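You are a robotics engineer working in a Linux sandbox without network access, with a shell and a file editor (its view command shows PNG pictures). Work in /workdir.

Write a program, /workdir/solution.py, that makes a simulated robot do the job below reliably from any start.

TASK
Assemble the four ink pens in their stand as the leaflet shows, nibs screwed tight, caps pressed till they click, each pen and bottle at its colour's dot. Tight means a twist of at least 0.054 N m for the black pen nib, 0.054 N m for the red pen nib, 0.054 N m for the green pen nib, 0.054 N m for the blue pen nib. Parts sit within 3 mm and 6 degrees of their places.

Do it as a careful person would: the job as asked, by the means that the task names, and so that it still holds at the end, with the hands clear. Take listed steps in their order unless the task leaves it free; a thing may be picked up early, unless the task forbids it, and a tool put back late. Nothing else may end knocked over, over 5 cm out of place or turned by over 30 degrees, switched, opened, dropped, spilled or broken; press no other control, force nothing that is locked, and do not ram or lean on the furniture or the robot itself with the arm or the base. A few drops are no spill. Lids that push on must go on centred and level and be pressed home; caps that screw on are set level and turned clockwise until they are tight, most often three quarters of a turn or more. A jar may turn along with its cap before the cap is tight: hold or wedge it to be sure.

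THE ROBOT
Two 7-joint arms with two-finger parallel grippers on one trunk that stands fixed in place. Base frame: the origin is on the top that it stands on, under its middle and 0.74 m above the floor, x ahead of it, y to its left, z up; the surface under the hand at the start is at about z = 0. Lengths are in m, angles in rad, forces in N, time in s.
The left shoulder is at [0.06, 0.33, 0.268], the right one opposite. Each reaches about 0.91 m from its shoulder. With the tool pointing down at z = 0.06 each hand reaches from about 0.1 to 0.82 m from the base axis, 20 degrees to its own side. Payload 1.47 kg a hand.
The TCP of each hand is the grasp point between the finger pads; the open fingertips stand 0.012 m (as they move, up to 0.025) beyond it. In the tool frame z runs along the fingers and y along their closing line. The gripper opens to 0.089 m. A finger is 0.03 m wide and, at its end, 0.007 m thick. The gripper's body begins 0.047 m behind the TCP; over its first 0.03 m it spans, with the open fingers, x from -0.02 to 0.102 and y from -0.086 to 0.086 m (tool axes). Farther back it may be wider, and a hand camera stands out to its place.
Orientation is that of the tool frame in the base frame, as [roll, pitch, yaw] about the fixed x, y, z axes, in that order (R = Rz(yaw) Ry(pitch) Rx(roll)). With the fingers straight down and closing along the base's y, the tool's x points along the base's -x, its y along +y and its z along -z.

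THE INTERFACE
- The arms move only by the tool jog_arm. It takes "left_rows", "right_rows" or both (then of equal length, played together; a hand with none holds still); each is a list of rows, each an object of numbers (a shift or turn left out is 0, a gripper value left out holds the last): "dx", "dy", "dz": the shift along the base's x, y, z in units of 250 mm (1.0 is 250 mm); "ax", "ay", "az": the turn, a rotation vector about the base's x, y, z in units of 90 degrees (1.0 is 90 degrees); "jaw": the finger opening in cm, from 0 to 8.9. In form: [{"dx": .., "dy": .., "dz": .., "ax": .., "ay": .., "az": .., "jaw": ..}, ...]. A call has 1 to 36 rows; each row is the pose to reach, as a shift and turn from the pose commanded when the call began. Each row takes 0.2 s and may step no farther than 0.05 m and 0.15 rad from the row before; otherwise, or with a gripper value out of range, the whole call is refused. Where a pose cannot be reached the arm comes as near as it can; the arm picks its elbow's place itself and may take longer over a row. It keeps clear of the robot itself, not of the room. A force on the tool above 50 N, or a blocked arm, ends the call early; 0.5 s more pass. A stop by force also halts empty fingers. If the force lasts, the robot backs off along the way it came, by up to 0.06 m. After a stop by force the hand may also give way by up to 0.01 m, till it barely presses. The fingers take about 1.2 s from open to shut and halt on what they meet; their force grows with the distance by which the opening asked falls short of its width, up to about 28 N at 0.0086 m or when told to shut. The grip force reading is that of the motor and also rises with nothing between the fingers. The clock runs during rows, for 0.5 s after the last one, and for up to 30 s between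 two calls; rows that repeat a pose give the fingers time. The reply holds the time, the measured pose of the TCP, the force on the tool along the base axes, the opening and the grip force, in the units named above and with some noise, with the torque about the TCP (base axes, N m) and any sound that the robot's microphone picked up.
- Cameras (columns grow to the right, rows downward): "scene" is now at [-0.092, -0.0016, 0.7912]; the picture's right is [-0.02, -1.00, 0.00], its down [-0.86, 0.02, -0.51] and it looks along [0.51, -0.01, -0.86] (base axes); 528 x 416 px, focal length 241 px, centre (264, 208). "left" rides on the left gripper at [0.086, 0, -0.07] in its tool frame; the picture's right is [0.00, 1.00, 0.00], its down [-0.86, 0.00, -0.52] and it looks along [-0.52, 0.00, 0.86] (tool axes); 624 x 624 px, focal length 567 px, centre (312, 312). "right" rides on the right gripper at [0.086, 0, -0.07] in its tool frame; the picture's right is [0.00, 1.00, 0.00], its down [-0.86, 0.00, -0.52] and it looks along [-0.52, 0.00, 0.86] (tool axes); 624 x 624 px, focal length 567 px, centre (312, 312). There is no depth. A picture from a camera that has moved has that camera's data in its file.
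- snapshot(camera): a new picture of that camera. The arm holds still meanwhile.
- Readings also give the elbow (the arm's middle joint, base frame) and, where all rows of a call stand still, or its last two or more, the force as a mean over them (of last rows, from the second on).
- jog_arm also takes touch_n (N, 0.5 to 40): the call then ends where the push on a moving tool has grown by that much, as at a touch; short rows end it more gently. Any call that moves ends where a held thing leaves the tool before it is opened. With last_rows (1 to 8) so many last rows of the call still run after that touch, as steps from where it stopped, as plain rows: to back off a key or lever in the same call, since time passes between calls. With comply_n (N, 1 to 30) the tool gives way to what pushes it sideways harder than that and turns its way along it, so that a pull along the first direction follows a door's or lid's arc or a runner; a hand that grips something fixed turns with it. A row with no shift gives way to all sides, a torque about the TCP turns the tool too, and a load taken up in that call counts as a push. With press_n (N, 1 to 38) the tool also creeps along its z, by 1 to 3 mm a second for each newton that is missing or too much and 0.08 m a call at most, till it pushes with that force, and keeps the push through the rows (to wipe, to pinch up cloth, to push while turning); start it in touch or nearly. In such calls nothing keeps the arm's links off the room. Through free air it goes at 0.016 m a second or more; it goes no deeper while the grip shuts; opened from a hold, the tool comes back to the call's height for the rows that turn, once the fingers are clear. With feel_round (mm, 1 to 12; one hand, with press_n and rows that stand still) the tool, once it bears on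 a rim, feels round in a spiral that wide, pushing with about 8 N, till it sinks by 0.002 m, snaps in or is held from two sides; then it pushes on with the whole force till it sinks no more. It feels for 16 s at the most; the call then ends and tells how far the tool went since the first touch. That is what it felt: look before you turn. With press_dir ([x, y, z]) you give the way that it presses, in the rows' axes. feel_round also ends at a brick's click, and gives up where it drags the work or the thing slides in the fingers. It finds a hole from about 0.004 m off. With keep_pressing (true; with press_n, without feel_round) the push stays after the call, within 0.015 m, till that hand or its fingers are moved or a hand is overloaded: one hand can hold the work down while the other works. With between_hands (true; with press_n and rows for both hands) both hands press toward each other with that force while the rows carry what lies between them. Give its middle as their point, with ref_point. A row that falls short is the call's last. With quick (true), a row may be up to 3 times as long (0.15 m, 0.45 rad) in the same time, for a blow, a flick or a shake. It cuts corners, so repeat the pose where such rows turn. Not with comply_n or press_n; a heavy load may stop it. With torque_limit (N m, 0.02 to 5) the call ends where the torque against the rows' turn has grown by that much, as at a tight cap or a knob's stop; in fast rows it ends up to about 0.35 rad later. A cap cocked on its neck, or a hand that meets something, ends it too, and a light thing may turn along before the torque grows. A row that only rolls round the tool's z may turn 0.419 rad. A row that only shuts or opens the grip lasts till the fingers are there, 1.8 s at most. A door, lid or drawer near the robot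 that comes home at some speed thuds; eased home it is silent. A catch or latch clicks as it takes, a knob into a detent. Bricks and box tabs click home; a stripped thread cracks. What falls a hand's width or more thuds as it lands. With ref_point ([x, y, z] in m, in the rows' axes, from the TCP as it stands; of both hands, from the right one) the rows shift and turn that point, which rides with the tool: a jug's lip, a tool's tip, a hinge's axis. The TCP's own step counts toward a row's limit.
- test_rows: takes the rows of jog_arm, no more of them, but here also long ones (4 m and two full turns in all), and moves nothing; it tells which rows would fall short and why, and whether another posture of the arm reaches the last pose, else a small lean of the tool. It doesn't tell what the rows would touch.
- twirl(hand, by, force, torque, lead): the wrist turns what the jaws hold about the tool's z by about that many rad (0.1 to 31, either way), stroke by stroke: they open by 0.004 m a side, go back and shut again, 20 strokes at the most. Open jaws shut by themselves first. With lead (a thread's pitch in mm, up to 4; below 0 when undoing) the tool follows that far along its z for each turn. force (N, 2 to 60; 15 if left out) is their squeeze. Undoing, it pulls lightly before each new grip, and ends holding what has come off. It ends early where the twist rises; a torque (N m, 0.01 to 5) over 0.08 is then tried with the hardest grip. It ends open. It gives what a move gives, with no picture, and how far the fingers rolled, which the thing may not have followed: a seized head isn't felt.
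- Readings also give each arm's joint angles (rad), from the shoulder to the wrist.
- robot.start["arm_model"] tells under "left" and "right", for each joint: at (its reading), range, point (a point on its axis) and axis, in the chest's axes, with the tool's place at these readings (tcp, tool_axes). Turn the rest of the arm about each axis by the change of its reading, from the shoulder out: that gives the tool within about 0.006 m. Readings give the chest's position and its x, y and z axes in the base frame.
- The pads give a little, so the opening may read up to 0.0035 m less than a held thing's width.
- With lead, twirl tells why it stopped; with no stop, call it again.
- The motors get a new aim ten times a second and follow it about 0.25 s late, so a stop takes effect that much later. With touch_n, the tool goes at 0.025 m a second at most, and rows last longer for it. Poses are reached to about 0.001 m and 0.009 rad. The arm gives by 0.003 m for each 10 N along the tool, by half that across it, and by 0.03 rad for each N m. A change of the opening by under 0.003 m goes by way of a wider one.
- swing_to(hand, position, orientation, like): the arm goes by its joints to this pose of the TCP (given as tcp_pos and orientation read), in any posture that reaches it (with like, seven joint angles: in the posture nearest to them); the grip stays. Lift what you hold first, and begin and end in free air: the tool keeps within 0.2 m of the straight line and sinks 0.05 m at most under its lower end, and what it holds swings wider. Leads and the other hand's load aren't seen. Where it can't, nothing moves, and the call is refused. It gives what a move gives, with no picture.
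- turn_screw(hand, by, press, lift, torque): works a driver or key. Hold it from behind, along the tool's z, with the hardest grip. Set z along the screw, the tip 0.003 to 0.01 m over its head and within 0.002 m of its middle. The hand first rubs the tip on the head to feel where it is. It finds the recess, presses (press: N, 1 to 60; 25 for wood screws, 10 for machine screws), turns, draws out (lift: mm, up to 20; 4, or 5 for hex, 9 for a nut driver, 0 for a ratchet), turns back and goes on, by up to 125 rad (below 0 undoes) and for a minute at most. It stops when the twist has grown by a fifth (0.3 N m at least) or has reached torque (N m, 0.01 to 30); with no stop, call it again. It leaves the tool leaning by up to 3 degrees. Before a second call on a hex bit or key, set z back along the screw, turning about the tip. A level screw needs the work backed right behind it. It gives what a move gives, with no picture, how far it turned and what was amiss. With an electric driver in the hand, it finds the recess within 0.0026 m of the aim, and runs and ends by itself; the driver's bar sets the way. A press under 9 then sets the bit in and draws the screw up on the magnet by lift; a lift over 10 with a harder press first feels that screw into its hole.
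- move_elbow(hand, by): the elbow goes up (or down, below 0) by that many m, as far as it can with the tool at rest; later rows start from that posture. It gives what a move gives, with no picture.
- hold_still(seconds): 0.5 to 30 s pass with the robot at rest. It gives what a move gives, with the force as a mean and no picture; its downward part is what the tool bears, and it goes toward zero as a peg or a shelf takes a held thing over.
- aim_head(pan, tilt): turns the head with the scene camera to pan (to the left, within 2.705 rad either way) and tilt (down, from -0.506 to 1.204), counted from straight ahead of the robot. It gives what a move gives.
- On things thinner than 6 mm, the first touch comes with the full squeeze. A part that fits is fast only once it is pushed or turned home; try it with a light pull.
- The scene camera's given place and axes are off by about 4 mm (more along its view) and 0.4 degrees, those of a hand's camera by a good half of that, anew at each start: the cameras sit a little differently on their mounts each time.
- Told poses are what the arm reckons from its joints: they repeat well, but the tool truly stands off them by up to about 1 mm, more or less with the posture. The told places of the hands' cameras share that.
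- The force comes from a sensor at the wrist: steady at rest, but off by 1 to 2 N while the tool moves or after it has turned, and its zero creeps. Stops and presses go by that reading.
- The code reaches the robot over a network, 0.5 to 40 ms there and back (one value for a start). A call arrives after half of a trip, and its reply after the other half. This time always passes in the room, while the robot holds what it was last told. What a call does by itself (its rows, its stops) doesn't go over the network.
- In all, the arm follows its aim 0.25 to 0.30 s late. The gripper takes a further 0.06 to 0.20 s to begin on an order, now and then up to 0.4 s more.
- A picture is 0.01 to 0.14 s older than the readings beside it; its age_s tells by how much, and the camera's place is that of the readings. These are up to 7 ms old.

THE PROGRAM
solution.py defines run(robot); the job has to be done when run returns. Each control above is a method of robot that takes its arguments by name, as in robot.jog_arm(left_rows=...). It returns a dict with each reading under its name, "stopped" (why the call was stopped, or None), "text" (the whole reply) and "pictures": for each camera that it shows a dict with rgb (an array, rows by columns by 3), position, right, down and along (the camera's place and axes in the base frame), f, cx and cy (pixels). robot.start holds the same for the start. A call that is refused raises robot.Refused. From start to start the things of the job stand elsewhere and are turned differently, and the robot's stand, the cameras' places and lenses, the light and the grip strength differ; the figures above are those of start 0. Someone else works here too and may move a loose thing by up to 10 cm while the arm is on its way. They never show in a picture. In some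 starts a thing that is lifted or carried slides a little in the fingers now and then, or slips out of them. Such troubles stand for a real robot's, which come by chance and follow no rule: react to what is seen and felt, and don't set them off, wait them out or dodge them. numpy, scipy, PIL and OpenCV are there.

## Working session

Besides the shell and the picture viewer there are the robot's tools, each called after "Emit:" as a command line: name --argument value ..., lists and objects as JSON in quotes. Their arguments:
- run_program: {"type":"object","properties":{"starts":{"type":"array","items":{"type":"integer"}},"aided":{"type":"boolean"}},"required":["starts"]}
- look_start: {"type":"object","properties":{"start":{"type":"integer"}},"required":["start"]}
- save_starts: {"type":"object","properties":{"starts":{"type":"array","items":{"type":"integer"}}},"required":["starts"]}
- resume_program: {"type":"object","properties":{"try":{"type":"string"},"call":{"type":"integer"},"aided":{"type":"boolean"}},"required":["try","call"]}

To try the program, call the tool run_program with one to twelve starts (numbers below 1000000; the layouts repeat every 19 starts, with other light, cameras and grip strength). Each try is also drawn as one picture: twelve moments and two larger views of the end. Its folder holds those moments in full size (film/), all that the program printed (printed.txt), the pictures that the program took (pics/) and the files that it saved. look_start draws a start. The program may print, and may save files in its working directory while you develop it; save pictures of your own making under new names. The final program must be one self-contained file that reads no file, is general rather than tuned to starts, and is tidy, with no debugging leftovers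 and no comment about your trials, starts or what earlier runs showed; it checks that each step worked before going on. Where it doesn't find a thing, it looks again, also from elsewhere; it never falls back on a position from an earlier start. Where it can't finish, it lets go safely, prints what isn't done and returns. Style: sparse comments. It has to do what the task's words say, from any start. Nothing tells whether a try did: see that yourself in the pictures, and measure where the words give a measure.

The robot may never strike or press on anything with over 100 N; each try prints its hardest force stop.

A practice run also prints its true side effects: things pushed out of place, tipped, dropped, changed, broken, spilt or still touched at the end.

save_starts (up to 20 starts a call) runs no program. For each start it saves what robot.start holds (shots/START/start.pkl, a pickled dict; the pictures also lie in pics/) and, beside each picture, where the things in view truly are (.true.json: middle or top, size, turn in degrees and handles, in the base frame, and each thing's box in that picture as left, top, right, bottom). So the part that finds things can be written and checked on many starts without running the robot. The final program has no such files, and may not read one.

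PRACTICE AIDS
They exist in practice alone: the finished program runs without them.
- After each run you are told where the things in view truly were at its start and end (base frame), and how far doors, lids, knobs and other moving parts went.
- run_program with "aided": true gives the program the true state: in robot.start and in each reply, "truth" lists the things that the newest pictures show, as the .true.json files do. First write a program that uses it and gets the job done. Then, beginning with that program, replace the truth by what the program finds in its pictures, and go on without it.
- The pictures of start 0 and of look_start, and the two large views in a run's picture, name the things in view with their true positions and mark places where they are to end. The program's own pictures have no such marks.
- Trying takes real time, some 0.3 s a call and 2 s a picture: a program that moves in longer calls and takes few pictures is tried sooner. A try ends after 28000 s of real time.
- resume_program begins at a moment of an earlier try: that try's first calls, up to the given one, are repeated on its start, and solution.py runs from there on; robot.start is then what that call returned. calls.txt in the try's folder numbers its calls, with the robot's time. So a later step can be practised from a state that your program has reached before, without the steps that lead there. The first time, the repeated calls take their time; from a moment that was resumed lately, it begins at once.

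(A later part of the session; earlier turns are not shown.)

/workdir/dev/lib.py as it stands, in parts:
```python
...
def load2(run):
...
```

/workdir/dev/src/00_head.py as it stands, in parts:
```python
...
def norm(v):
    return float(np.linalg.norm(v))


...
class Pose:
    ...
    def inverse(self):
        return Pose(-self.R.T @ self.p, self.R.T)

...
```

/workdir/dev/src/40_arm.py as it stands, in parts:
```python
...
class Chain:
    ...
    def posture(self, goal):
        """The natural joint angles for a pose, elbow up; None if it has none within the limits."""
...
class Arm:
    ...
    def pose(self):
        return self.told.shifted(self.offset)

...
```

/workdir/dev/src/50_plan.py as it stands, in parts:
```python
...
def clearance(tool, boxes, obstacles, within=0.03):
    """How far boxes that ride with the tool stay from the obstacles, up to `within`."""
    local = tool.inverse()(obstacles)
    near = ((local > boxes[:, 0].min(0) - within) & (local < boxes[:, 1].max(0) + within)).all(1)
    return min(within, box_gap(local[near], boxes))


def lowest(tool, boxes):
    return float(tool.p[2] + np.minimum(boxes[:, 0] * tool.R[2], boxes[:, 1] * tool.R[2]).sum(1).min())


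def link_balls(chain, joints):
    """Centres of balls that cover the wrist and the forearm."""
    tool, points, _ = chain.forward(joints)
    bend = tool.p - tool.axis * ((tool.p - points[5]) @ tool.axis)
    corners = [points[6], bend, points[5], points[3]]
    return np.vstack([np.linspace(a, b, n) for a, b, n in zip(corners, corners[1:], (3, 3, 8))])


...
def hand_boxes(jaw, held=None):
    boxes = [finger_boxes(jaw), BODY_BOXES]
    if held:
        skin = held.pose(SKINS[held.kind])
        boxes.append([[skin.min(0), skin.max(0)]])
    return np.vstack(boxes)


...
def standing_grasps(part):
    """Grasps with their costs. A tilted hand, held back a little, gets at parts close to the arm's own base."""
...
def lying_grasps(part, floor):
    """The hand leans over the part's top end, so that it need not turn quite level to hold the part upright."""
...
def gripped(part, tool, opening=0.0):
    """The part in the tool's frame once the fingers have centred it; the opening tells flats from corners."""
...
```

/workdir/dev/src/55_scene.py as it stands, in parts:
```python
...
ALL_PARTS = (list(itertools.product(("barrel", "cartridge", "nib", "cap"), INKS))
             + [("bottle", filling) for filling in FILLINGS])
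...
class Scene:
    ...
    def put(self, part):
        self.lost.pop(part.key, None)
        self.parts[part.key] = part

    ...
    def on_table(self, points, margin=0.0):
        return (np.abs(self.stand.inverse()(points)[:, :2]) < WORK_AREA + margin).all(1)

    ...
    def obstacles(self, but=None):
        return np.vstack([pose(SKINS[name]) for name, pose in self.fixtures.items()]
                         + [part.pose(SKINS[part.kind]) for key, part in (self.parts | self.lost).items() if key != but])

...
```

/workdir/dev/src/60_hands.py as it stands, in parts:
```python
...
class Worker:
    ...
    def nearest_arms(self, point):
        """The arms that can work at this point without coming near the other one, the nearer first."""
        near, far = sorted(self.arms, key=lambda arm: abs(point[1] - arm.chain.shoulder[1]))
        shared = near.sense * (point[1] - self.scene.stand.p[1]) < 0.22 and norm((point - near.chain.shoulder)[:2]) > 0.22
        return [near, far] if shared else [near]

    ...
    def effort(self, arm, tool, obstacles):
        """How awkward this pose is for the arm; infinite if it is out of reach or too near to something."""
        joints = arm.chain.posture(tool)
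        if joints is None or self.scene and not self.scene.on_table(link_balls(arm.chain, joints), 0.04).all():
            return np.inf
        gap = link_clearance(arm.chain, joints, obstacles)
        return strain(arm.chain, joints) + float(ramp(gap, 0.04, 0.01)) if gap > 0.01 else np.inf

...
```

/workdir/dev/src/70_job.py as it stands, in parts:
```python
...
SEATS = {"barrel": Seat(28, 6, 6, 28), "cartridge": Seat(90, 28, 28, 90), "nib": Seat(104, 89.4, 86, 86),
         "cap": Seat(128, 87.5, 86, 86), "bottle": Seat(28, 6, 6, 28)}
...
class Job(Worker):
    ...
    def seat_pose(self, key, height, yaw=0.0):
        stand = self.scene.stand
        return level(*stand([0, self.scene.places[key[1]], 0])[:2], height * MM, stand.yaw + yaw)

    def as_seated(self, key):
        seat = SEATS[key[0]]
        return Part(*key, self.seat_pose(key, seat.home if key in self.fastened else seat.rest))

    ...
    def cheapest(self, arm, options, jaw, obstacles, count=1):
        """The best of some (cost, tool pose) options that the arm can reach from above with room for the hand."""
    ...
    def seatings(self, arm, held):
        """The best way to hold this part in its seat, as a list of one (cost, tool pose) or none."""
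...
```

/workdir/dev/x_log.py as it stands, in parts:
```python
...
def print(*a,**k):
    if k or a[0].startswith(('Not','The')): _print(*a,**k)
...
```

```bash
cd /workdir && cat dev/src/70_job.py
```

```text
# ---------------------------------------------------------------- the job

@dataclass(frozen=True)
class Seat:
    """Heights in mm at which a part's foot enters, comes to rest and ends, and that the fingers must stay above."""
    mouth: float
    rest: float
    home: float
    ledge: float


SEATS = {"barrel": Seat(28, 6, 6, 28), "cartridge": Seat(90, 28, 28, 90), "nib": Seat(104, 89.4, 86, 86),
         "cap": Seat(128, 87.5, 86, 86), "bottle": Seat(28, 6, 6, 28)}
SEAT_VIEWS = ((1.0, 0.95, 0.2), (2.4, 0.8, 0.2))
NIB_TORQUE = 0.1
NIB_LEAD = 1.1
LEAST_THREAD = 3 * PI
ROUNDS, ATTEMPTS = 3, 5


class Job(Worker):
    def __init__(self, robot):
        super().__init__(robot)
        self.rolled = {}
        self.fastened = set()
        self.boldness = 0.0

    def seat_pose(self, key, height, yaw=0.0):
        stand = self.scene.stand
        return level(*stand([0, self.scene.places[key[1]], 0])[:2], height * MM, stand.yaw + yaw)

    def as_seated(self, key):
        seat = SEATS[key[0]]
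        return Part(*key, self.seat_pose(key, seat.home if key in self.fastened else seat.rest))

    def in_seat(self, part):
        due = self.as_seated(part.key)
        aside, above = norm((part.middle - due.middle)[:2]), part.middle[2] - due.middle[2]
        return aside < 4 * MM and -6 * MM < above < 2.5 * MM and part.pose.axis[2] > 0.99

    def cheapest(self, arm, options, jaw, obstacles, count=1):
        """The best of some (cost, tool pose) options that the arm can reach from above with room for the hand."""
        def beaten(cost):
            return len(rated) >= count and cost >= rated[count - 1][0]

        boxes, rated = hand_boxes(jaw), []
        options = [(cost + self.boldness * self.random.random(), tool) for cost, tool in options]
        for cost, tool in sorted(options, key=lambda option: option[0]):
            if beaten(cost):
                break
            if lowest(tool, BODY_BOXES) < 4 * MM or lowest(tool, boxes) < MM or clearance(tool, boxes, self.body) < 0.016:
                continue
            gap = clearance(tool, boxes, obstacles, 0.012)
            cost += 1.5 * ramp(gap, 0.012, 0) ** 2
            if gap < 1.4 * MM or beaten(cost):
                continue
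            cost += self.effort(arm, tool, obstacles)
            if cost < np.inf and all(clearance(tool.shifted(UP * rise), boxes, obstacles, 0.002) > 1.4 * MM
                                     for rise in (0.015, 0.03, 0.05, 0.07, 0.1)):
                rated = sorted(rated + [(cost, tool)], key=lambda option: option[0])
        return rated[:count]

    def seatings(self, arm, held):
        """The best way to hold this part in its seat, as a list of one (cost, tool pose) or none."""
        seat, options = SEATS[held.kind], []
        for yaw in np.radians(np.arange(0, 360, 60 if held.kind == "barrel" else 15)):
            tool = self.seat_pose(held.key, seat.rest, yaw) @ held.pose.inverse()
            short = (seat.ledge + 2) * MM - lowest(tool, finger_boxes(held.shape.width))
            cost = 0.2 * abs(wrap(yaw_and_lean(tool)[0] - arm.sense * PI / 2))
            if short < (seat.mouth - seat.rest - 7) * MM:
                options.append((cost, tool.shifted(UP * max(0, short))))
        obstacles = self.obstacles(held.key)
        beside = np.linalg.norm((obstacles - self.seat_pose(held.key, 0).p)[:, :2], axis=1) > 0.012
        return self.cheapest(arm, options, held.shape.width + JAW_MARGIN, obstacles[beside])

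    def plan_pick(self, part, to_seat):
        """The arm, the grasp and the opening with which to take the part, or None."""
        floor = self.scene.floor
        grasps = list(any_grasps(part, floor) if not to_seat else
                      standing_grasps(part) if part.upright else lying_grasps(part, floor))
        for jaw in part.shape.width + np.array([1, 0.5]) * JAW_MARGIN:
            plans = []
            for rank, arm in enumerate(self.nearest_arms(part.middle)):
                for cost, tool in self.cheapest(arm, grasps, jaw, self.obstacles(part.key), 5):
                    if not any(plan[0] < cost + rank + 0.5 for plan in plans):
                        endings = self.seatings(arm, gripped(part, tool)) if to_seat else [(0, None)]
                        plans += [(cost + rank + more, arm, tool) for more, _ in endings]
                if any(plan[0] < 1.5 for plan in plans):
                    break
            if plans:
                note(" plans", to_seat, *[(c, a.side, yaw_and_lean(t)[0], norm(yaw_and_lean(t)[1])) for c, a, t in sorted(plans, key=lambda p: p[0])[:2]], jaw)
                return *min(plans, key=lambda plan: plan[0])[1:], jaw
        return None

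    def descend(self, arm, part, tool, jaw):
        """Looks at the part from above, and lowers the hand to it. Returns the part as it was seen."""
        rise = UP * (max(SAFE_HEIGHT, part.top + 0.015) - lowest(tool, hand_boxes(jaw)))
        self.go(arm, tool.shifted(rise), max(jaw, part.shape.width + JAW_MARGIN))
        seen = self.scene.confirm(part, [arm.look()], 3 * MM)
        if not seen:
            raise Trouble("it is no longer where it was")
        tool = seen.pose @ part.pose.inverse() @ tool
        tool = tool.turned(turn_vector(part.pose.R @ seen.pose.R.T) * [1, 1, 0], tool(PAD_MIDDLE))
        arm.move(tool.shifted(rise - 4 * MM * UP), jaw=jaw)
        arm.move(tool, 5 * MM, touch_n=4)
        if arm.pose.p[2] > tool.p[2] + 2.5 * MM:
            raise Trouble("the hand met something on its way down")
        return seen

    def pick(self, part, arm, grasp, jaw):
        seen = self.descend(arm, part, grasp, jaw)
        arm.set_jaw(0)
        note(" shut", arm.opening * 1000, (arm.pose.inverse() @ seen.pose).p * 1000, arm.read("ft_force"))
        if abs(arm.opening - part.shape.width) > 3 * MM:
            raise Trouble("the fingers did not close on it")
        arm.held = gripped(seen, arm.pose, arm.opening)
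        del self.scene.parts[part.key]
        arm.move(arm.aim.shifted(UP * 0.03), 0.01)
        self.check_hold(arm)

    def nudge(self, part):
        """Pushes a lying part by one end to where there is more room round it."""
        def room(shift):
            return min(things.query(core + shift)[0].min() - part.shape.radius, 0.025)

        obstacles, way, floor = self.obstacles(part.key), bearing(part.pose.axis), self.scene.floor
        things = cKDTree(obstacles[obstacles[:, 2] > floor(part.middle)[0] + 2 * MM])
        core = np.linspace(part.at(0), part.at(part.shape.length), 9)
        pushes = [(heading(way + end), length * heading(way + end + veer))
                  for end, length, veer in itertools.product((0, PI), (0.03, 0.05), (0, 0.55, -0.55))]
        pushes = [(along, shift) for along, shift in pushes
                  if min(room(share * shift) for share in (0.25, 0.5, 0.75, 1)) > min(room(0), 0) - MM]
        pushes.sort(key=lambda push: 0.05 * norm(push[1]) - room(push[1]) + 0.02 * self.boldness * self.random.random())
        for (along, shift), arm in itertools.product(pushes, self.nearest_arms(part.middle)):
            behind, shift = part.middle - along * (part.shape.length / 2 + 0.012), shift + along * 0.005
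            options = [(2 * abs(tilt) + 40 * abs(aside), pinch(behind, way + side, tilt, 0, floor, aside))
                       for side in (PI / 2, -PI / 2) for tilt, aside in PINCHES]
            options = [(cost, tool) for cost, tool in options if all(
                clearance(tool.shifted(share * shift), hand_boxes(0), obstacles) > 1.4 * MM for share in (0.3, 0.65, 1))]
            for _, tool in self.cheapest(arm, options, 0, obstacles):
                note(" nudge", arm.side, shift * 1000)
                self.descend(arm, part, tool, 0)
                arm.move(arm.aim.shifted(shift), 4 * MM, touch_n=5)
                arm.move(arm.aim.shifted(-4 * MM * along))
                self.scene.put(part.placed(part.pose.shifted(shift)))
                return
        raise Trouble("there is no room to get at it")

    def fetch(self, part):
        """Takes the part up; one that cannot be taken so as to go into its seat is moved to a better place first."""
        if plan := self.plan_pick(part, to_seat=True):
            self.pick(part, *plan)
            return
        if plan := self.plan_pick(part, to_seat=False):
            self.pick(part, *plan)
            self.set_down(plan[0])
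        else:
            self.nudge(part)
        raise Trouble("it had to be moved first")

    def check_hold(self, arm):
        if not arm.holds:
            raise Trouble("it slipped out of the fingers")

    def refit_held(self, arm, picture):
        """Measures how the part sits in the fingers, and tells how far its foot has moved in them."""
        def place(x, _=None):
            return arm.pose @ start.turned([0, x[3], 0], PAD_MIDDLE).shifted(x[:3])

        self.check_hold(arm)
        held, fits = gripped(arm.held, level(0, 0, 0), arm.opening), []
        for pitch, slide in itertools.product((0, 0.2, -0.2, 0.4, -0.4, 0.6, -0.6, 0.8, -0.8), (0, 5, 10, 15, 20, -5)):
            start = held.pose.shifted(-slide * MM * held.pose.axis).turned([0, pitch, 0], PAD_MIDDLE)
            x, support = fit_edges(held.shape, [picture], place, [2 * MM, 0.8 * MM, 2 * MM, 0.06 if pitch else 0.03],
                                   (24, 10, 4, 3))
            fits.append((support - 0.05 * bool(fits) - 0.05 * bool(pitch), arm.pose.inverse() @ place(x)))
            if fits[-1][0] > 0.8:
                break
        support, pose = max(fits, key=lambda fit: fit[0])
        note(" in hand", (held.placed(pose).middle - arm.held.middle) * 1000, swing(held.pose.axis, pose.axis)[1], support, fits[0][0], len(fits))
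        if support < 0.5:
            raise Trouble("it cannot be made out in the fingers")
        arm.held = held.placed(pose)
        return norm(pose.p - held.pose.p)

    def drift(self, picture):
        """How far the stand seems shifted from this posture."""
        stand = self.scene.stand
        x, support = fit_edges(STAND, [picture], lambda x, _: stand.shifted(x), np.array([0.6, 0.6, 0.2]) * MM,
                               (5, 3), self.scene.parts.values())
        note(" drift", x * 1000, support)
        return x * [1, 1, 0] * (support > 0.5 and norm(x) < 2 * MM)

    def line_up(self, arm):
        """Brings the held part over its seat, and returns the pose that it is to have there."""
        for _ in range(3):
            ways = self.seatings(arm, arm.held)
            if not ways:
                raise Trouble("there is no room to put it in")
            target = ways[0][1] @ arm.held.pose
            self.go(arm, ways[0][1].shifted(UP * ((SEATS[arm.held.kind].mouth + 16) * MM - target.p[2])))
            picture = arm.look()
            if self.refit_held(arm, picture) < 3 * MM:
                break
        jitter = min(self.boldness, 1) * 1.5 * MM * heading(self.random.uniform(0, 2 * PI))
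        return target.shifted(self.drift(picture) + jitter)

    def insert(self, arm):
        """Lowers the held part into its seat, and keeps hold of it."""
        def tool_at(height):
            return target.shifted(UP * (height * MM - target.p[2])) @ arm.held.pose.inverse()

        def lower(force):
            arm.move(tool_at(deepest), 3 * MM, touch_n=force)
            self.check_hold(arm)
            note(" lowered", arm.pose(arm.held.pose.p)[2] / MM, deepest, arm.read("ft_force"))
            return arm.pose(arm.held.pose.p)[2] / MM

        seat, target = SEATS[arm.held.kind], self.line_up(arm)
        deepest = max(seat.rest - 1.5, seat.ledge + 1.5 - lowest(tool_at(0), finger_boxes(arm.opening)) / MM)
        arm.move(tool_at(seat.mouth + 8))
        foot = lower(4)
        if deepest + 4.5 < foot < seat.mouth - 1.5:
            foot = lower(9)
        if foot > deepest + 4.5 and not self.seen_seated(arm.held.key, [arm.look()]):
            raise Trouble("it does not go in")

    def put_in(self, arm):
        key, clicks = arm.held.key, self.link.clicks
        self.insert(arm)
        plumb = arm.pose.axis[2] < -np.cos(0.035) and norm(arm.held.pose.p[:2]) < MM
        if key[0] == "cap":
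            self.press(arm, key, clicks, (11, 15) if plumb else ())
        self.scene.put(self.as_seated(key))
        arm.held = None
        if key[0] == "nib" and plumb:
            self.screw(arm, key)
        self.let_go(arm, self.scene.parts[key])
        self.inspect(key, [arm.look()])

    def let_go(self, arm, part):
        arm.set_jaw(part.shape.width + JAW_MARGIN)
        self.lift(arm, part.top + 0.02)

    def lift(self, arm, height):
        rise = height - lowest(arm.aim, hand_boxes(arm.opening, arm.held))
        if rise > 0:
            arm.move(arm.aim.shifted(UP * rise), 0.015)

    def seen_seated(self, key, pictures):
        seen = self.scene.confirm_seated(self.as_seated(key), pictures)
        return seen if seen and self.in_seat(seen) else None

    def inspect(self, key, pictures):
        """Checks that the part is in its seat, from the side too if these pictures leave a doubt."""
        due, seen = self.as_seated(key), self.seen_seated(key, pictures)
        if not seen:
            pictures = self.look_at(due.at(due.shape.length), SEAT_VIEWS)
            seen = self.scene.confirm_seated(due, pictures, (SEATS[key[0]].mouth + 2) * MM)
        if not seen:
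            raise Trouble("it is not in its seat")
        self.scene.put(seen)
        if not self.in_seat(seen):
            raise Trouble("it sits too high or askew")

    def reach_seated(self, key, height, jaw):
        """Lowers an upright hand over a seated part, until its fingertips are at this height on the part."""
        part = self.as_seated(key)
        for arm in sorted(self.arms, key=lambda arm: arm.parked):
            options = [(0.2 * abs(turned), tool_pose(part.at(height + fingertip(jaw)), arm.sense * PI / 2 + turned))
                       for turned in np.radians(np.arange(-180, 180, 15))]
            for _, tool in self.cheapest(arm, options, jaw, self.obstacles(key)):
                self.go(arm, tool.shifted(UP * (part.shape.length - height + 0.025)), part.shape.width + JAW_MARGIN)
                seen = self.seen_seated(key, [arm.look()])
                if not seen:
                    raise Trouble("it is not in its seat")
                tool = tool.shifted((seen.at(height) - part.at(height)) * [1, 1, 0])
                arm.set_jaw(jaw)
                arm.move(tool.shifted(UP * (part.shape.length - height + 0.012)))
                arm.move(tool, 4 * MM, touch_n=4)
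                if arm.pose.p[2] > tool.p[2] + 5 * MM:
                    raise Trouble("the hand met something on its way down")
                return arm
        raise Trouble("there is no room to get at it")

    def twirl(self, arm, angle):
        """Tells how far the fingers rolled, and why they stopped if they did."""
        reply = self.link.call("twirl", hand=arm.side, by=angle, lead=float(np.sign(angle) * NIB_LEAD),
                               torque=NIB_TORQUE if angle > 0 else 2 * NIB_TORQUE)
        arm.forget_aim()
        note(" twirl", angle, reply.get("fingers rolled"), reply["stopped"])
        return abs(float(reply.get("fingers rolled", 0))), reply["stopped"] or ""

    def screw(self, arm, key):
        """Turns the nib until the twist is reached. One that binds early is cocked, and is undone again."""
        for angle in (24, 8):
            rolled, stop = self.twirl(arm, angle)
            self.rolled[key] = self.rolled.get(key, 0.0) + rolled
            if stop:
                break
        if "twist" not in stop:
            raise Trouble("it did not screw tight")
        if self.rolled[key] < LEAST_THREAD:
            self.twirl(arm, -self.rolled.pop(key) - 1)
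            raise Trouble("its thread binds")
        self.fastened.add(key)

    def press(self, arm, key, clicks, forces):
        """Presses harder and harder until a click is heard beyond this count."""
        for force in forces:
            if self.link.clicks == clicks:
                arm.follow([arm.aim] * 3, press_n=force, press_dir=[0, 0, -1])
                note(" press", force, self.link.clicks - clicks, arm.pose.p * 1000)
        if self.link.clicks > clicks:
            self.fastened.add(key)

    def fasten(self, key):
        """Screws on a nib or presses home a cap that rests loose on its pen."""
        shape, clicks = SHAPES[key[0]], self.link.clicks
        if key[0] == "nib":
            arm = self.reach_seated(key, GRIPS["nib"][0] * MM, shape.width + JAW_MARGIN)
            self.screw(arm, key)
            self.let_go(arm, self.scene.parts[key])
        else:
            arm = self.reach_seated(key, shape.length, 0)
            self.press(arm, key, clicks, (12, 18, 26))
            self.lift(arm, self.as_seated(key).at(shape.length)[2] + 0.02)
            arm.set_jaw(shape.width + JAW_MARGIN)
            if key not in self.fastened:
                raise Trouble("it did not click")
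        self.inspect(key, [arm.look()])

    def find(self, key):
        scene, due = self.scene, self.as_seated(key)
        side = 1 if key[0] in ("barrel", "cartridge") else -1
        near = scene.lost[key].middle if key in scene.lost else scene.stand([0, 0.3 * side, 0])
        if norm((near - due.middle)[:2]) < 0.03:
            with contextlib.suppress(Trouble):
                self.inspect(key, [])
        if key not in scene.parts:
            self.search(key, near)

    def advance(self, key):
        """Does the next thing that the part needs."""
        part, carriers = self.scene.parts.get(key), [arm for arm in self.arms if arm.held]
        note("ADVANCE", key, part, len(carriers))
        if carriers:
            self.put_in(carriers[0])
        elif not part:
            self.find(key)
        elif not self.in_seat(part):
            self.fetch(part)
        elif key[0] in ("nib", "cap") and key not in self.fastened:
            self.fasten(key)
        else:
            self.scene.seated.add(key)

    def recover(self, key):
        """Lifts the hand clear. Unless the part is still in the fingers, it has to be found anew."""
        for arm in self.arms:
            if arm.held:
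                arm.set_jaw(0)
            if arm.held and not arm.holds:
                part, arm.held = arm.held, None
                self.scene.put(part.placed(level(*arm.pose(part.middle)[:2], 0)))
            if not arm.parked:
                if not arm.held and arm.read("finger_force") > 2:
                    arm.set_jaw(min(arm.opening + JAW_MARGIN, WIDE_OPEN))
                self.lift(arm, 0.15)
        self.scene.lose(key)

    def set_down(self, arm):
        """Puts the held part on the nearest free spot of the table: standing if it is held so and stout, else lying."""
        held, obstacles, tool = arm.held, self.obstacles(), arm.pose
        axis = (tool @ held.pose).axis
        if axis[2] < 0.98 or held.kind == "cartridge":
            ways = [tool.turned(tool.R[:, 1] * angle, tool.p) for angle in np.arange(-2, 2, 0.02)]
            tool = min((way for way in ways if way.axis[2] < -0.45 and way.R[2, 0] > -0.6),
                       key=lambda way: abs((way @ held.pose).axis[2]))
        skin = (tool @ held.pose)(SKINS[held.kind])
        under = tool(held.middle) * [1, 1, 0] + UP * (min(lowest(tool, finger_boxes(arm.opening)), skin[:, 2].min()) - TIP_GAP)
        spots = TABLE_CELLS[::15, ::15].reshape(-1, 3)
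        room = cKDTree(obstacles[:, :2]).query(spots[:, :2])[0] - norm(np.ptp(skin[:, :2], axis=0)) / 2
        handy = (np.linalg.norm((spots - arm.chain.shoulder)[:, :2], axis=1) > 0.25) & (spots[:, 0] > 0.08)
        options = [(3 * norm(spot - under) + 0.1 * abs(yaw), tool.shifted(spot - under).turned(UP * yaw, spot))
                   for spot in spots[(room > 0.045) & handy & self.scene.on_table(spots, -0.1)]
                   if arm in self.nearest_arms(spot) for yaw in np.arange(-4, 4) * PI / 4]
        for _, tool in self.cheapest(arm, options, held.shape.width + JAW_MARGIN, obstacles):
            self.go(arm, tool.shifted(UP * SAFE_HEIGHT))
            arm.move(tool, 4 * MM, touch_n=4)
            part, arm.held = held.placed(arm.pose @ held.pose), None
            note(" set down", part)
            self.scene.put(part)
            self.let_go(arm, part)
            return
        raise Trouble("there is no free spot to set it down on")

    def install(self, key, round_):
        """Works on the part until it is done or has given too much trouble. Ends with empty hands."""
        for attempt in range(ATTEMPTS + 2):
            self.boldness = 0.4 * (max(0, attempt - 1) + round_)
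            try:
                while attempt < ATTEMPTS and key not in self.scene.seated:
                    self.advance(key)
                for arm in self.arms:
                    if arm.held:
                        self.set_down(arm)
                        self.scene.lose(key)
                return
            except Trouble as trouble:
                print(f"{key[1]} {key[0]}: {trouble}")
                note("TROUBLE", key, trouble)
                if isinstance(trouble, Missing):
                    return
                self.recover(key)
        raise Trouble(f"the {key[1]} {key[0]} cannot be put down")

    def step(self, kind):
        """Installs all parts of one kind; one that gives trouble is tried again after the others."""
        keys = sorted((key for key in ALL_PARTS if key[0] == kind), key=lambda key: -self.scene.places[key[1]])
        for round_, key in itertools.product(range(ROUNDS), keys):
            self.install(key, round_)
        return self.scene.seated.issuperset(keys)

    def work(self):
        try:
            self.find_bearings()
            all(self.step(kind) for kind in SEATS)
            for arm in self.arms:
                self.park(arm)
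        except Trouble as trouble:
            print(trouble)
        done = self.scene.seated if self.scene else ()
        missing = [f"{colour} {kind}" for kind, colour in ALL_PARTS if (kind, colour) not in done]
        print("Not done: " + ", ".join(missing) if missing else "The pens are assembled and the bottles are in place.")


def run(robot):
    Job(robot).work()
```

```bash
cd /workdir && cat dev/x_log.py dev/x_force.py dev/lg.sh dev/ed.py dev/t14.py; cat dev/lib.py; ls runs shots
```

```text
import pickle, time, traceback
np.set_printoptions(precision=2,suppress=True,linewidth=250)
_LOG=open('log.txt','w'); _S=dict(n=0,t=0,truth={},pics=[],job=None,hist=[])
def _fmt(a):
    if isinstance(a,Part): return f"{a.colour}-{a.kind}@{np.round(a.middle*1000,1)} t{np.degrees(np.arccos(np.clip(a.pose.axis[2],-1,1))):.0f}"
    if isinstance(a,(float,np.floating)): return f"{a:.3f}"
    if isinstance(a,tuple): return '('+' '.join(map(_fmt,a))+')'
    return str(a).replace('\n',' | ')
def note(*a): print(f"{_S['n']:4d} {_S['t']:6.1f}",*map(_fmt,a),file=_LOG,flush=True)
_call=Link.call
def _logged(self,control,**k):
    r=_call(self,control,**k); _S['n']+=1; _S['t']=self.readings.get('t',0); job=_S['job']
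    extra=[l for l in r.get('text','').split('\n') if l.startswith('heard')]
    if extra or (r.get('stopped') and 'as much as was asked' not in r['stopped']): note('  !',control,extra,r.get('stopped'))
    if control=='move_elbow': note('  elbow',k,self.readings[k['hand']+'_joint angles'])
    for t in r.get('truth',[]) if control=='snapshot' else []:
        o=_S['truth'].get(t['name'])
        if o and ('holder' in t['name'] or 'leaflet' in t['name']) and norm(np.subtract(o['centre'],t['centre']))>0.002: note('  MOVED',t['name'],o['centre'],t['centre'],o['yaw'],t['yaw'])
        _S['truth'][t['name']]=t
    _S['hist'].append((_S['n'],control,{a:b for a,b in k.items() if 'rows' not in a},{a:b for a,b in r.items() if a not in('pictures','truth')}))
    if control=='snapshot' and k['camera']!='scene':
        arm=job.arms[k['camera']=='right']; d=dict(r['pictures'][arm.side]); d['rgb']=cv2.imencode('.png',np.asarray(d['rgb'],np.uint8))[1]
        sc=job.scene; P=lambda q:(q.p,q.R)
        _S['pics'].append(dict(n=_S['n'],side=arm.side,data=d,p=arm.told.p,R=arm.told.R,opening=arm.opening,truth=r.get('truth'),held=arm.held and (arm.held.key,P(arm.held.pose)),
            scene=sc and dict(fix={n:P(q) for n,q in sc.fixtures.items()},parts={n:P(q.pose) for n,q in sc.parts.items()},seated=set(sc.seated),places=sc.places)))
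        if arm.held and r.get('truth'):
            for t in r['truth']:
                w=t['name'].split()
                if w[-1]==arm.held.kind and w[0]==arm.held.colour.replace('white','pen'):
                    note('  true in hand',(arm.pose.inverse()(t['centre'])-arm.held.middle)*1000,'tilt',t['tilt'])
    return r
Link.call=_logged
def _name(key): return {'sepia':'sepia ink bottle','white':'pen cleaner bottle'}.get(key[1]) or f"{key[1]} {'ink' if key[0]=='cartridge' else 'pen'} {key[0]}"
_fetch=Job.fetch
def _fetch2(self,part):
    t=_S['truth'].get(_name(part.key))
    if t and (not part.upright or t['tilt']>5 or norm(part.middle-t['centre'])>0.004): note(' FETCH',part,'true',(t['centre']-part.middle)*1000,t['tilt'],t['yaw'],np.degrees(bearing(part.pose.axis)))
    return _fetch(self,part)
Job.fetch=_fetch2
_print=print
def print(*a,**k):
    if k or a[0].startswith(('Not','The')): _print(*a,**k)
def run(robot):
    job=_S['job']=Job(robot); t0=time.time()
    try: job.work()
    except Exception: note(traceback.format_exc()); raise
    finally:
        note('END done',job.scene and len(job.scene.seated),'real',time.time()-t0,'cpu',time.process_time())
        pickle.dump(dict(pics=_S['pics'],truth=_S['truth'],hist=_S['hist'],start={k:v for k,v in robot.start.items() if k!='pictures'},**{a.side:dict(mp=a.mount.p,mR=a.mount.R,offset=a.offset,white=a.white) for a in job.arms}),open('data.pkl','wb'))

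# forced drops, no screwing or pressing
_F=dict(rng=None,done=set(),P=0.5)
_follow=Arm.follow
def _dropping(self,poses,jaw=None,**o):
    if self.held and len(poses)>6 and not o and self.held.key not in _F['done']:
        if _F['rng'] is None: _F['rng']=np.random.default_rng(int(abs(self.mount.p[0])*1e9))
        _F['done'].add(self.held.key)
        if _F['rng'].random()<_F['P']:
            k=int(_F['rng'].integers(2,min(len(poses),33))); rows=self.rows(poses[:k+2])
            for j,r in enumerate(rows[self.side+'_rows']): r['jaw']=0 if j<k-1 else self.held.shape.width*100+0.8
            self.link.call('jog_arm',**rows); self.forget_aim(); note('FORCED',self.held.key,poses[k](self.held.middle)*1000)
            return dict(stopped='forced')
    return _follow(self,poses,jaw,**o)
Arm.follow=_dropping
SEATS['nib']=Seat(104,89.4,89.4,86); SEATS['cap']=Seat(131,88,88,86)
Job.screw=lambda self,arm,key: self.fastened.add(key)
Job.press=lambda self,arm,key,c,f: self.fastened.add(key)
Job.fasten=lambda self,key: self.fastened.add(key)
ROUNDS=1; ATTEMPTS=6
_step=Job.step
def _step2(self,kind):
    order=list(SEATS); i=order.index(kind)
    for key in sorted((k for k in ALL_PARTS if k[0]==kind),key=lambda k:-self.scene.places[k[1]]):
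        if i in (0,4) or (order[i-1],key[1]) in self.scene.seated:
            self.install(key,0)
            if key not in self.scene.seated: note('FAILED',key)
    return True
Job.step=_step2
#!/bin/bash
# lg.sh run from to [pattern-to-drop]
awk -v a=$2 -v b=$3 '$1>=a && $1<=b' /workdir/runs/$1/log.txt | grep -Ev "${4:-elbow|ADVANCE|drift}" | sed -E 's/; the commanded pose is now the measured one//; s/the twist at the wrist rose to the torque asked for/TWIST/; s/ +/ /g; s/([0-9]\.[0-9][0-9])[0-9]+/\1/g' | cut -c1-${W:-140}
def sub(f,a,b):
    f='/workdir/dev/src/'+[n for n in __import__('os').listdir('/workdir/dev/src') if n.startswith(f)][0] if len(f)==2 else f
    s=open(f).read(); assert s.count(a)==1,(f,a,s.count(a)); open(f,'w').write(s.replace(a,b))
from lib import *
import lib
for run in sys.argv[1:]:
    D,E,get=load2(run)
    class R: start=D['start']
    job=Job(R); n=[n for n in E if E[n]['scene'] and len(E[n]['scene']['parts'])>10][0]; S=job.scene=get(n).scene; o=[]
    for k in ALL_PARTS:
        t=time.time(); p=S.parts[k]; plan=job.plan_pick(p,True)
        if not plan or norm(yaw_and_lean(plan[1])[1])>0.01: o.append('%s r%.0f %s %.1fs'%(k[0][:3],1000*np.hypot(p.middle[0]-.06,abs(p.middle[1])-.33),plan and (plan[0].side[0],round(norm(yaw_and_lean(plan[1])[1]),2)),time.time()-t))
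        S.put(job.as_seated(k))
    print(run,'; '.join(o))
    P=[get(m) for m in E if m<n][-5:-2]; S.parts={}; t=time.time(); print(len(S.spot_parts(P,(),('cap','black'))),time.time()-t)
    S.parts={}
    for k in (('cap','black'),('nib','black')):
      for r in (0.09,0.097,0.11):
        t=time.time();plan=job.plan_pick(Part(*k,level(0.06+r,-0.33,0)),True); print(k,r,plan and yaw_and_lean(plan[1]),round(time.time()-t,1))
import glob,pickle,json,types,sys,time
def note(*a): pass
for _f in sorted(glob.glob('/workdir/dev/src/[0-9]*.py')): exec(compile(open(_f).read(),_f,'exec'))
np.set_printoptions(precision=2,suppress=True,linewidth=200)
def save(n,im): cv2.imwrite(f'/workdir/pics/{n}.png',np.ascontiguousarray(np.clip(im,0,255).astype(np.uint8)[:,:,::-1]))
def overlay(pic,items,size=400,pad=20,gamma=0.7,centre=None):
    px=[pic.project(p(s.edges(pic,p)[0])) for s,p in items]
    a=np.vstack(px if centre is None else px[:centre]);c=(a.min(0)+a.max(0))/2;h=min(np.ptp(a,axis=0).max()/2+pad,330);k=size/2/h
    M=np.array([[-k,0,size/2+k*c[0]],[0,-k,size/2+k*c[1]]])
    im=cv2.warpAffine((255*(pic.image/255)**gamma*(0.75+0.25*pic.clear[...,None])).astype(np.uint8),M,(size,size),flags=cv2.INTER_CUBIC)
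    for q in np.vstack(px):
        u=M@[*q,1]
        if abs(u).max()<5000: cv2.circle(im,tuple(np.round(u*16).astype(int)),10,(255,255,0),-1,cv2.LINE_AA,4)
    return im
def label(im,t):
    im=np.ascontiguousarray(np.clip(im,0,255).astype(np.uint8))
    for i,l in enumerate(t.split('\n')): cv2.putText(im,l,(2,12+13*i),0,0.42,(0,255,255),1)
    return im
def mosaic(n,ims,cols):
    H=max(i.shape[0] for i in ims);W=max(i.shape[1] for i in ims)
    ims=[np.pad(i,((0,H-i.shape[0]),(0,W-i.shape[1]),(0,0))) for i in ims]
    while len(ims)%cols: ims.append(ims[0]*0)
    save(n,np.vstack([np.hstack(ims[i:i+cols]) for i in range(0,len(ims),cols)]))
def load(run):
    D=pickle.load(open(run+'/data.pkl','rb'));P=[]
    for e in D['pics']:
        if e['side']=='scene': p=Picture(e['data'])
        else:
            c=D[e['side']]
            p=Picture(e['data'],types.SimpleNamespace(side=e['side'],mount=Pose(c['mp'],c['mR']),offset=c['offset'],white=c['white'],calibrated=True,opening=e['opening'],told=Pose(e['p'],e['R']),held=None))
        p.tag,p.side,p.truth=e['tag'],e['side'],e.get('truth');P.append(p)
    return P,D['truth'],Pose(*D['stand'])
RUNS=sorted(glob.glob('/workdir/runs/00[78]_*'),key=lambda r:int(r.split('start')[1]))
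def keyof(name):
    w=name.split()
    if w[-1]=='bottle': return ('bottle','sepia' if w[0]=='sepia' else 'white')
    return (w[-1],w[0]) if w[-1] in SHAPES else None
def true_parts(T):
    out={}
    for n,t in (T.items() if isinstance(T,dict) else [(t['name'],t) for t in T]):
        k=keyof(n)
        if k and t['tilt']<5: out[k]=Part(*k,level(*t['centre'][:2],t['foot_top_z'][0],np.radians(t['yaw']+90)))
    return out
PAL={'red':(255,0,0),'green':(0,220,0),'blue':(0,0,255),'black':(0,0,0),'wood':(230,190,60),'sepia':(200,0,200),'white':(255,255,255)}
def paints(p):
    o=np.full(p.image.shape,128.,np.float32)
    for k,c in PAL.items(): m=p.paint(k)[...,None]; o=o*(1-m)+m*np.array(c,np.float32)
    return o*p.clear[...,None]+(1-p.clear[...,None])*np.array([60,90,90],np.float32)
def small(im,n=330): return cv2.resize(np.ascontiguousarray(im[::-1,::-1]),(n,n),interpolation=cv2.INTER_AREA)
def full_truth(r,T):
    for f in glob.glob('/workdir/shots/%d/pics/*.true.json'%(int(r.split('start')[1])%19)):
        j=json.load(open(f))
        for t in (j if isinstance(j,list) else j['things']): T.setdefault(t['name'],t)
    return T
def compare(found,T,quiet=False):
    TK={keyof(n):t for n,t in T.items() if keyof(n)};o=[]
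    for k,(sc,su,p) in found.items():
        t=TK.get(k);e=norm(p.middle-t['centre'])*1000 if t else -1
        tl=np.degrees(np.arccos(np.clip(p.pose.axis[2],-1,1)))
        bad=t is None or e>4 or abs(tl-t['tilt'])>8
        if bad or not quiet: o.append(f"{'**' if bad else ''}{k[1][:3]}-{k[0][:3]} {sc:.2f}/{su:.2f} e{e:.0f}"+(f" t{tl:.0f}/{t and t['tilt']}" if tl>5 or (t and t['tilt']>5) else ''))
    return '; '.join(o)
def load2(run):
    run=glob.glob(f'/workdir/runs/{run}')[0] if not run.startswith('/') else run
    D=pickle.load(open(run+'/data.pkl','rb'));E={e['n']:e for e in D['pics']}
    def get(n):
        e=E[n];c=D[e['side']];d=dict(e['data']);d['rgb']=cv2.imdecode(d['rgb'],1)
        p=Picture(d,types.SimpleNamespace(side=e['side'],mount=Pose(c['mp'],c['mR']),offset=c['offset'],white=c['white'],calibrated=True,opening=e['opening'],told=Pose(e['p'],e['R']),held=None))
        p.n=n;p.truth=e['truth'];p.T=p.tool.shifted(c['offset']);p.held=e['held'] and Part(*e['held'][0],Pose(*e['held'][1]))
        if e['scene']:
            s=e['scene'];S=p.scene=Scene(None);S.fixtures={k:Pose(*v) for k,v in s['fix'].items()};S.parts={k:Part(*k,Pose(*v)) for k,v in s['parts'].items()};S.seated=s['seated'];S.places=s['places']
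        return p
    return D,E,get
runs:
002_start1
003_start0
004_start0
005_start0
006_start0
007_start0
007_start17
007_start9
008_start1
008_start10
008_start11
008_start13
008_start14
008_start15
008_start5
008_start6
008_start7
008_start8
009_start0
010_start0
011_start1
012_start0
012_start1
012_start10
012_start14
013_start2
013_start3
013_start4
014_start16

shots:
0
1
10
11
12
13
14
15
16
17
18
2
3
4
5
6
7
8
9
```

```bash
cd /workdir/dev && cat > t15.py <<'E'
from lib import *
D,E,get=load2('013_start4')
class R: start=D['start']
job=Job(R); n=[n for n in E if E[n]['scene'] and len(E[n]['scene']['parts'])>10][0]; S=job.scene=get(n).scene
print({k:(v.p,v.yaw) for k,v in S.fixtures.items()})
for k in ALL_PARTS:
    p=S.parts[k]
    if k==('cap','blue'):
        print(p.middle,p.pose.axis, [(q.key,q.middle) for q in S.parts.values() if norm(q.middle-p.middle)<0.1])
        grasps=list(standing_grasps(p) if p.upright else lying_grasps(p,S.floor)); print(len(grasps))
        arm=job.nearest_arms(p.middle)[0]
        c=job.cheapest(arm,grasps,0.03,job.obstacles(k),5); print([x[0] for x in c])
        for cost,tool in c: print(job.seatings(arm,gripped(p,tool)))
    S.put(job.as_seated(k))
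print(D['truth']['blue pen cap'])
E
python3 t15.py
```

```text
{'stand': (array([ 0.21, -0.08,  0.03]), 0.0007235047279834569), 'leaflet': (array([ 0.4 , -0.09,  0.  ]), -0.11667585448690182), 'board': (array([ 0.22, -0.4 ,  0.01]), 1.5699204454272455), 'rack': (array([0.23, 0.24, 0.03]), 1.0700578548836814)}
[ 0.37 -0.45  0.02] [0. 0. 1.] [(('cap', 'blue'), array([ 0.37, -0.45,  0.02]))]
816
[np.float64(0.0), np.float64(0.0), np.float64(0.0), np.float64(0.0), np.float64(0.0)]
[]
[]
[]
[]
[]
{'name': 'blue pen cap', 'centre': [0.37, -0.452, 0.024], 'size': [0.02, 0.02, 0.048], 'yaw': 63.0, 'tilt': 0, 'foot_top_z': [0.0, 0.048]}
```

```bash
cd /workdir/dev && cat > t15.py <<'E'
from lib import *
D,E,get=load2('013_start4')
class R: start=D['start']
job=Job(R); n=[n for n in E if E[n]['scene'] and len(E[n]['scene']['parts'])>10][0]; S=job.scene=get(n).scene
for k in ALL_PARTS:
    p=S.parts[k]
    if k==('cap','blue'):
        grasps=list(standing_grasps(p))
        arm=job.nearest_arms(p.middle)[0]
        c=job.cheapest(arm,grasps,0.03,job.obstacles(k),5)
        held=gripped(p,c[0][1]); seat=SEATS['cap']
        obstacles = job.obstacles(held.key)
        beside = np.linalg.norm((obstacles - job.seat_pose(held.key, 0).p)[:, :2], axis=1) > 0.012
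        ob=obstacles[beside]; boxes=hand_boxes(0.03)
        print(job.seat_pose(k,0).p, S.places)
        for yaw in np.radians(np.arange(0, 360, 30)):
            tool = job.seat_pose(held.key, seat.rest, yaw) @ held.pose.inverse()
            j=arm.chain.posture(tool)
            print(tool.p, lowest(tool,boxes), clearance(tool,boxes,job.body), clearance(tool,boxes,ob), job.effort(arm,tool,ob), j)
    S.put(job.as_seated(k))
print(job.arms[1].chain.limits)
E
python3 t15.py
```

```text
[ 0.21 -0.16  0.  ] {'black': np.float64(0.078), 'red': np.float64(0.026000000000000002), 'green': np.float64(-0.026000000000000002), 'blue': np.float64(-0.078), 'sepia': np.float64(0.136), 'white': np.float64(-0.136)}
[ 0.21 -0.16  0.13] 0.10782315298315806 0.03 0.013199999999999986 inf [ 0.87 -0.82 -0.    2.98 -0.    0.98 -2.28]
[ 0.21 -0.16  0.13] 0.10782315298315806 0.03 0.013384618757190977 inf [ 0.87 -0.82 -0.    2.99 -0.    0.98 -2.8 ]
[ 0.21 -0.16  0.13] 0.10782315298315806 0.03 0.019925635536974618 inf [ 0.87 -0.82 -0.    2.99  0.    0.98  2.96]
[ 0.21 -0.16  0.13] 0.10782315298315806 0.03 0.029577527268621517 inf [ 0.87 -0.82 -0.    2.98  0.    0.98  2.44]
[ 0.21 -0.16  0.13] 0.10782315298315806 0.03 0.019925635536974625 inf [ 0.87 -0.82 -0.    2.98  0.    0.98  1.91]
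[ 0.21 -0.16  0.13] 0.10782315298315806 0.03 0.013384618757190974 inf [ 0.87 -0.82 -0.    2.98  0.    0.98  1.39]
[ 0.21 -0.16  0.13] 0.10782315298315806 0.03 0.0132 inf [ 0.87 -0.82  0.    2.98  0.    0.98  0.86]
[ 0.21 -0.16  0.13] 0.10782315298315806 0.03 0.013358911376731765 inf [ 0.87 -0.82  0.    2.98  0.    0.98  0.34]
[ 0.21 -0.16  0.13] 0.10782315298315806 0.03 0.019939490671219178 inf [ 0.87 -0.82  0.    2.98 -0.    0.98 -0.18]
[ 0.21 -0.16  0.13] 0.10782315298315806 0.03 0.029590820381086427 inf [ 0.87 -0.82  0.    2.98 -0.    0.98 -0.7 ]
[ 0.21 -0.16  0.13] 0.10782315298315806 0.03 0.01993949067121915 inf [ 0.87 -0.82  0.    2.98 -0.    0.98 -1.23]
[ 0.21 -0.16  0.13] 0.10782315298315806 0.03 0.013358911376731824 inf [ 0.87 -0.82  0.    2.98 -0.    0.98 -1.75]
[[-3.05  3.05]
 [-2.02  2.06]
 [-3.05  3.05]
 [-0.05  3.16]
 [-3.05  3.05]
 [-1.66  3.11]
 [-3.05  3.05]]
```

```bash
cd /workdir/dev && cat >> t15.py <<'E'
b=link_balls(arm.chain,j); print(b); d=np.linalg.norm(b[:,None]-ob,axis=-1); print(d.min(1), ob[d.argmin(1)]); print(S.on_table(b,0.04))
E
python3 t15.py | tail -32
```

```text
 [-3.05  3.05]
 [-1.66  3.11]
 [-3.05  3.05]]
[[ 0.21 -0.16  0.28]
 [ 0.21 -0.16  0.33]
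 [ 0.21 -0.16  0.38]
 [ 0.21 -0.16  0.38]
 [ 0.18 -0.19  0.38]
 [ 0.16 -0.22  0.38]
 [ 0.16 -0.22  0.38]
 [ 0.13 -0.25  0.4 ]
 [ 0.1  -0.29  0.42]
 [ 0.07 -0.32  0.43]
 [ 0.04 -0.36  0.45]
 [ 0.01 -0.39  0.47]
 [-0.03 -0.43  0.49]
 [-0.06 -0.47  0.51]]
[0.15 0.17 0.17 0.17 0.14 0.1  0.1  0.07 0.07 0.1  0.1  0.13 0.16 0.2 ] [[ 0.21 -0.12  0.14]
 [ 0.1  -0.29  0.34]
 [ 0.1  -0.29  0.35]
 [ 0.1  -0.29  0.35]
 [ 0.1  -0.29  0.35]
 [ 0.1  -0.29  0.35]
 [ 0.1  -0.29  0.35]
 [ 0.1  -0.29  0.35]
 [ 0.1  -0.29  0.35]
 [ 0.1  -0.29  0.35]
 [ 0.02 -0.37  0.35]
 [ 0.02 -0.37  0.35]
 [ 0.02 -0.37  0.35]
 [ 0.02 -0.37  0.35]]
[ True  True  True  True  True  True  True  True  True  True  True  True  True  True]
```

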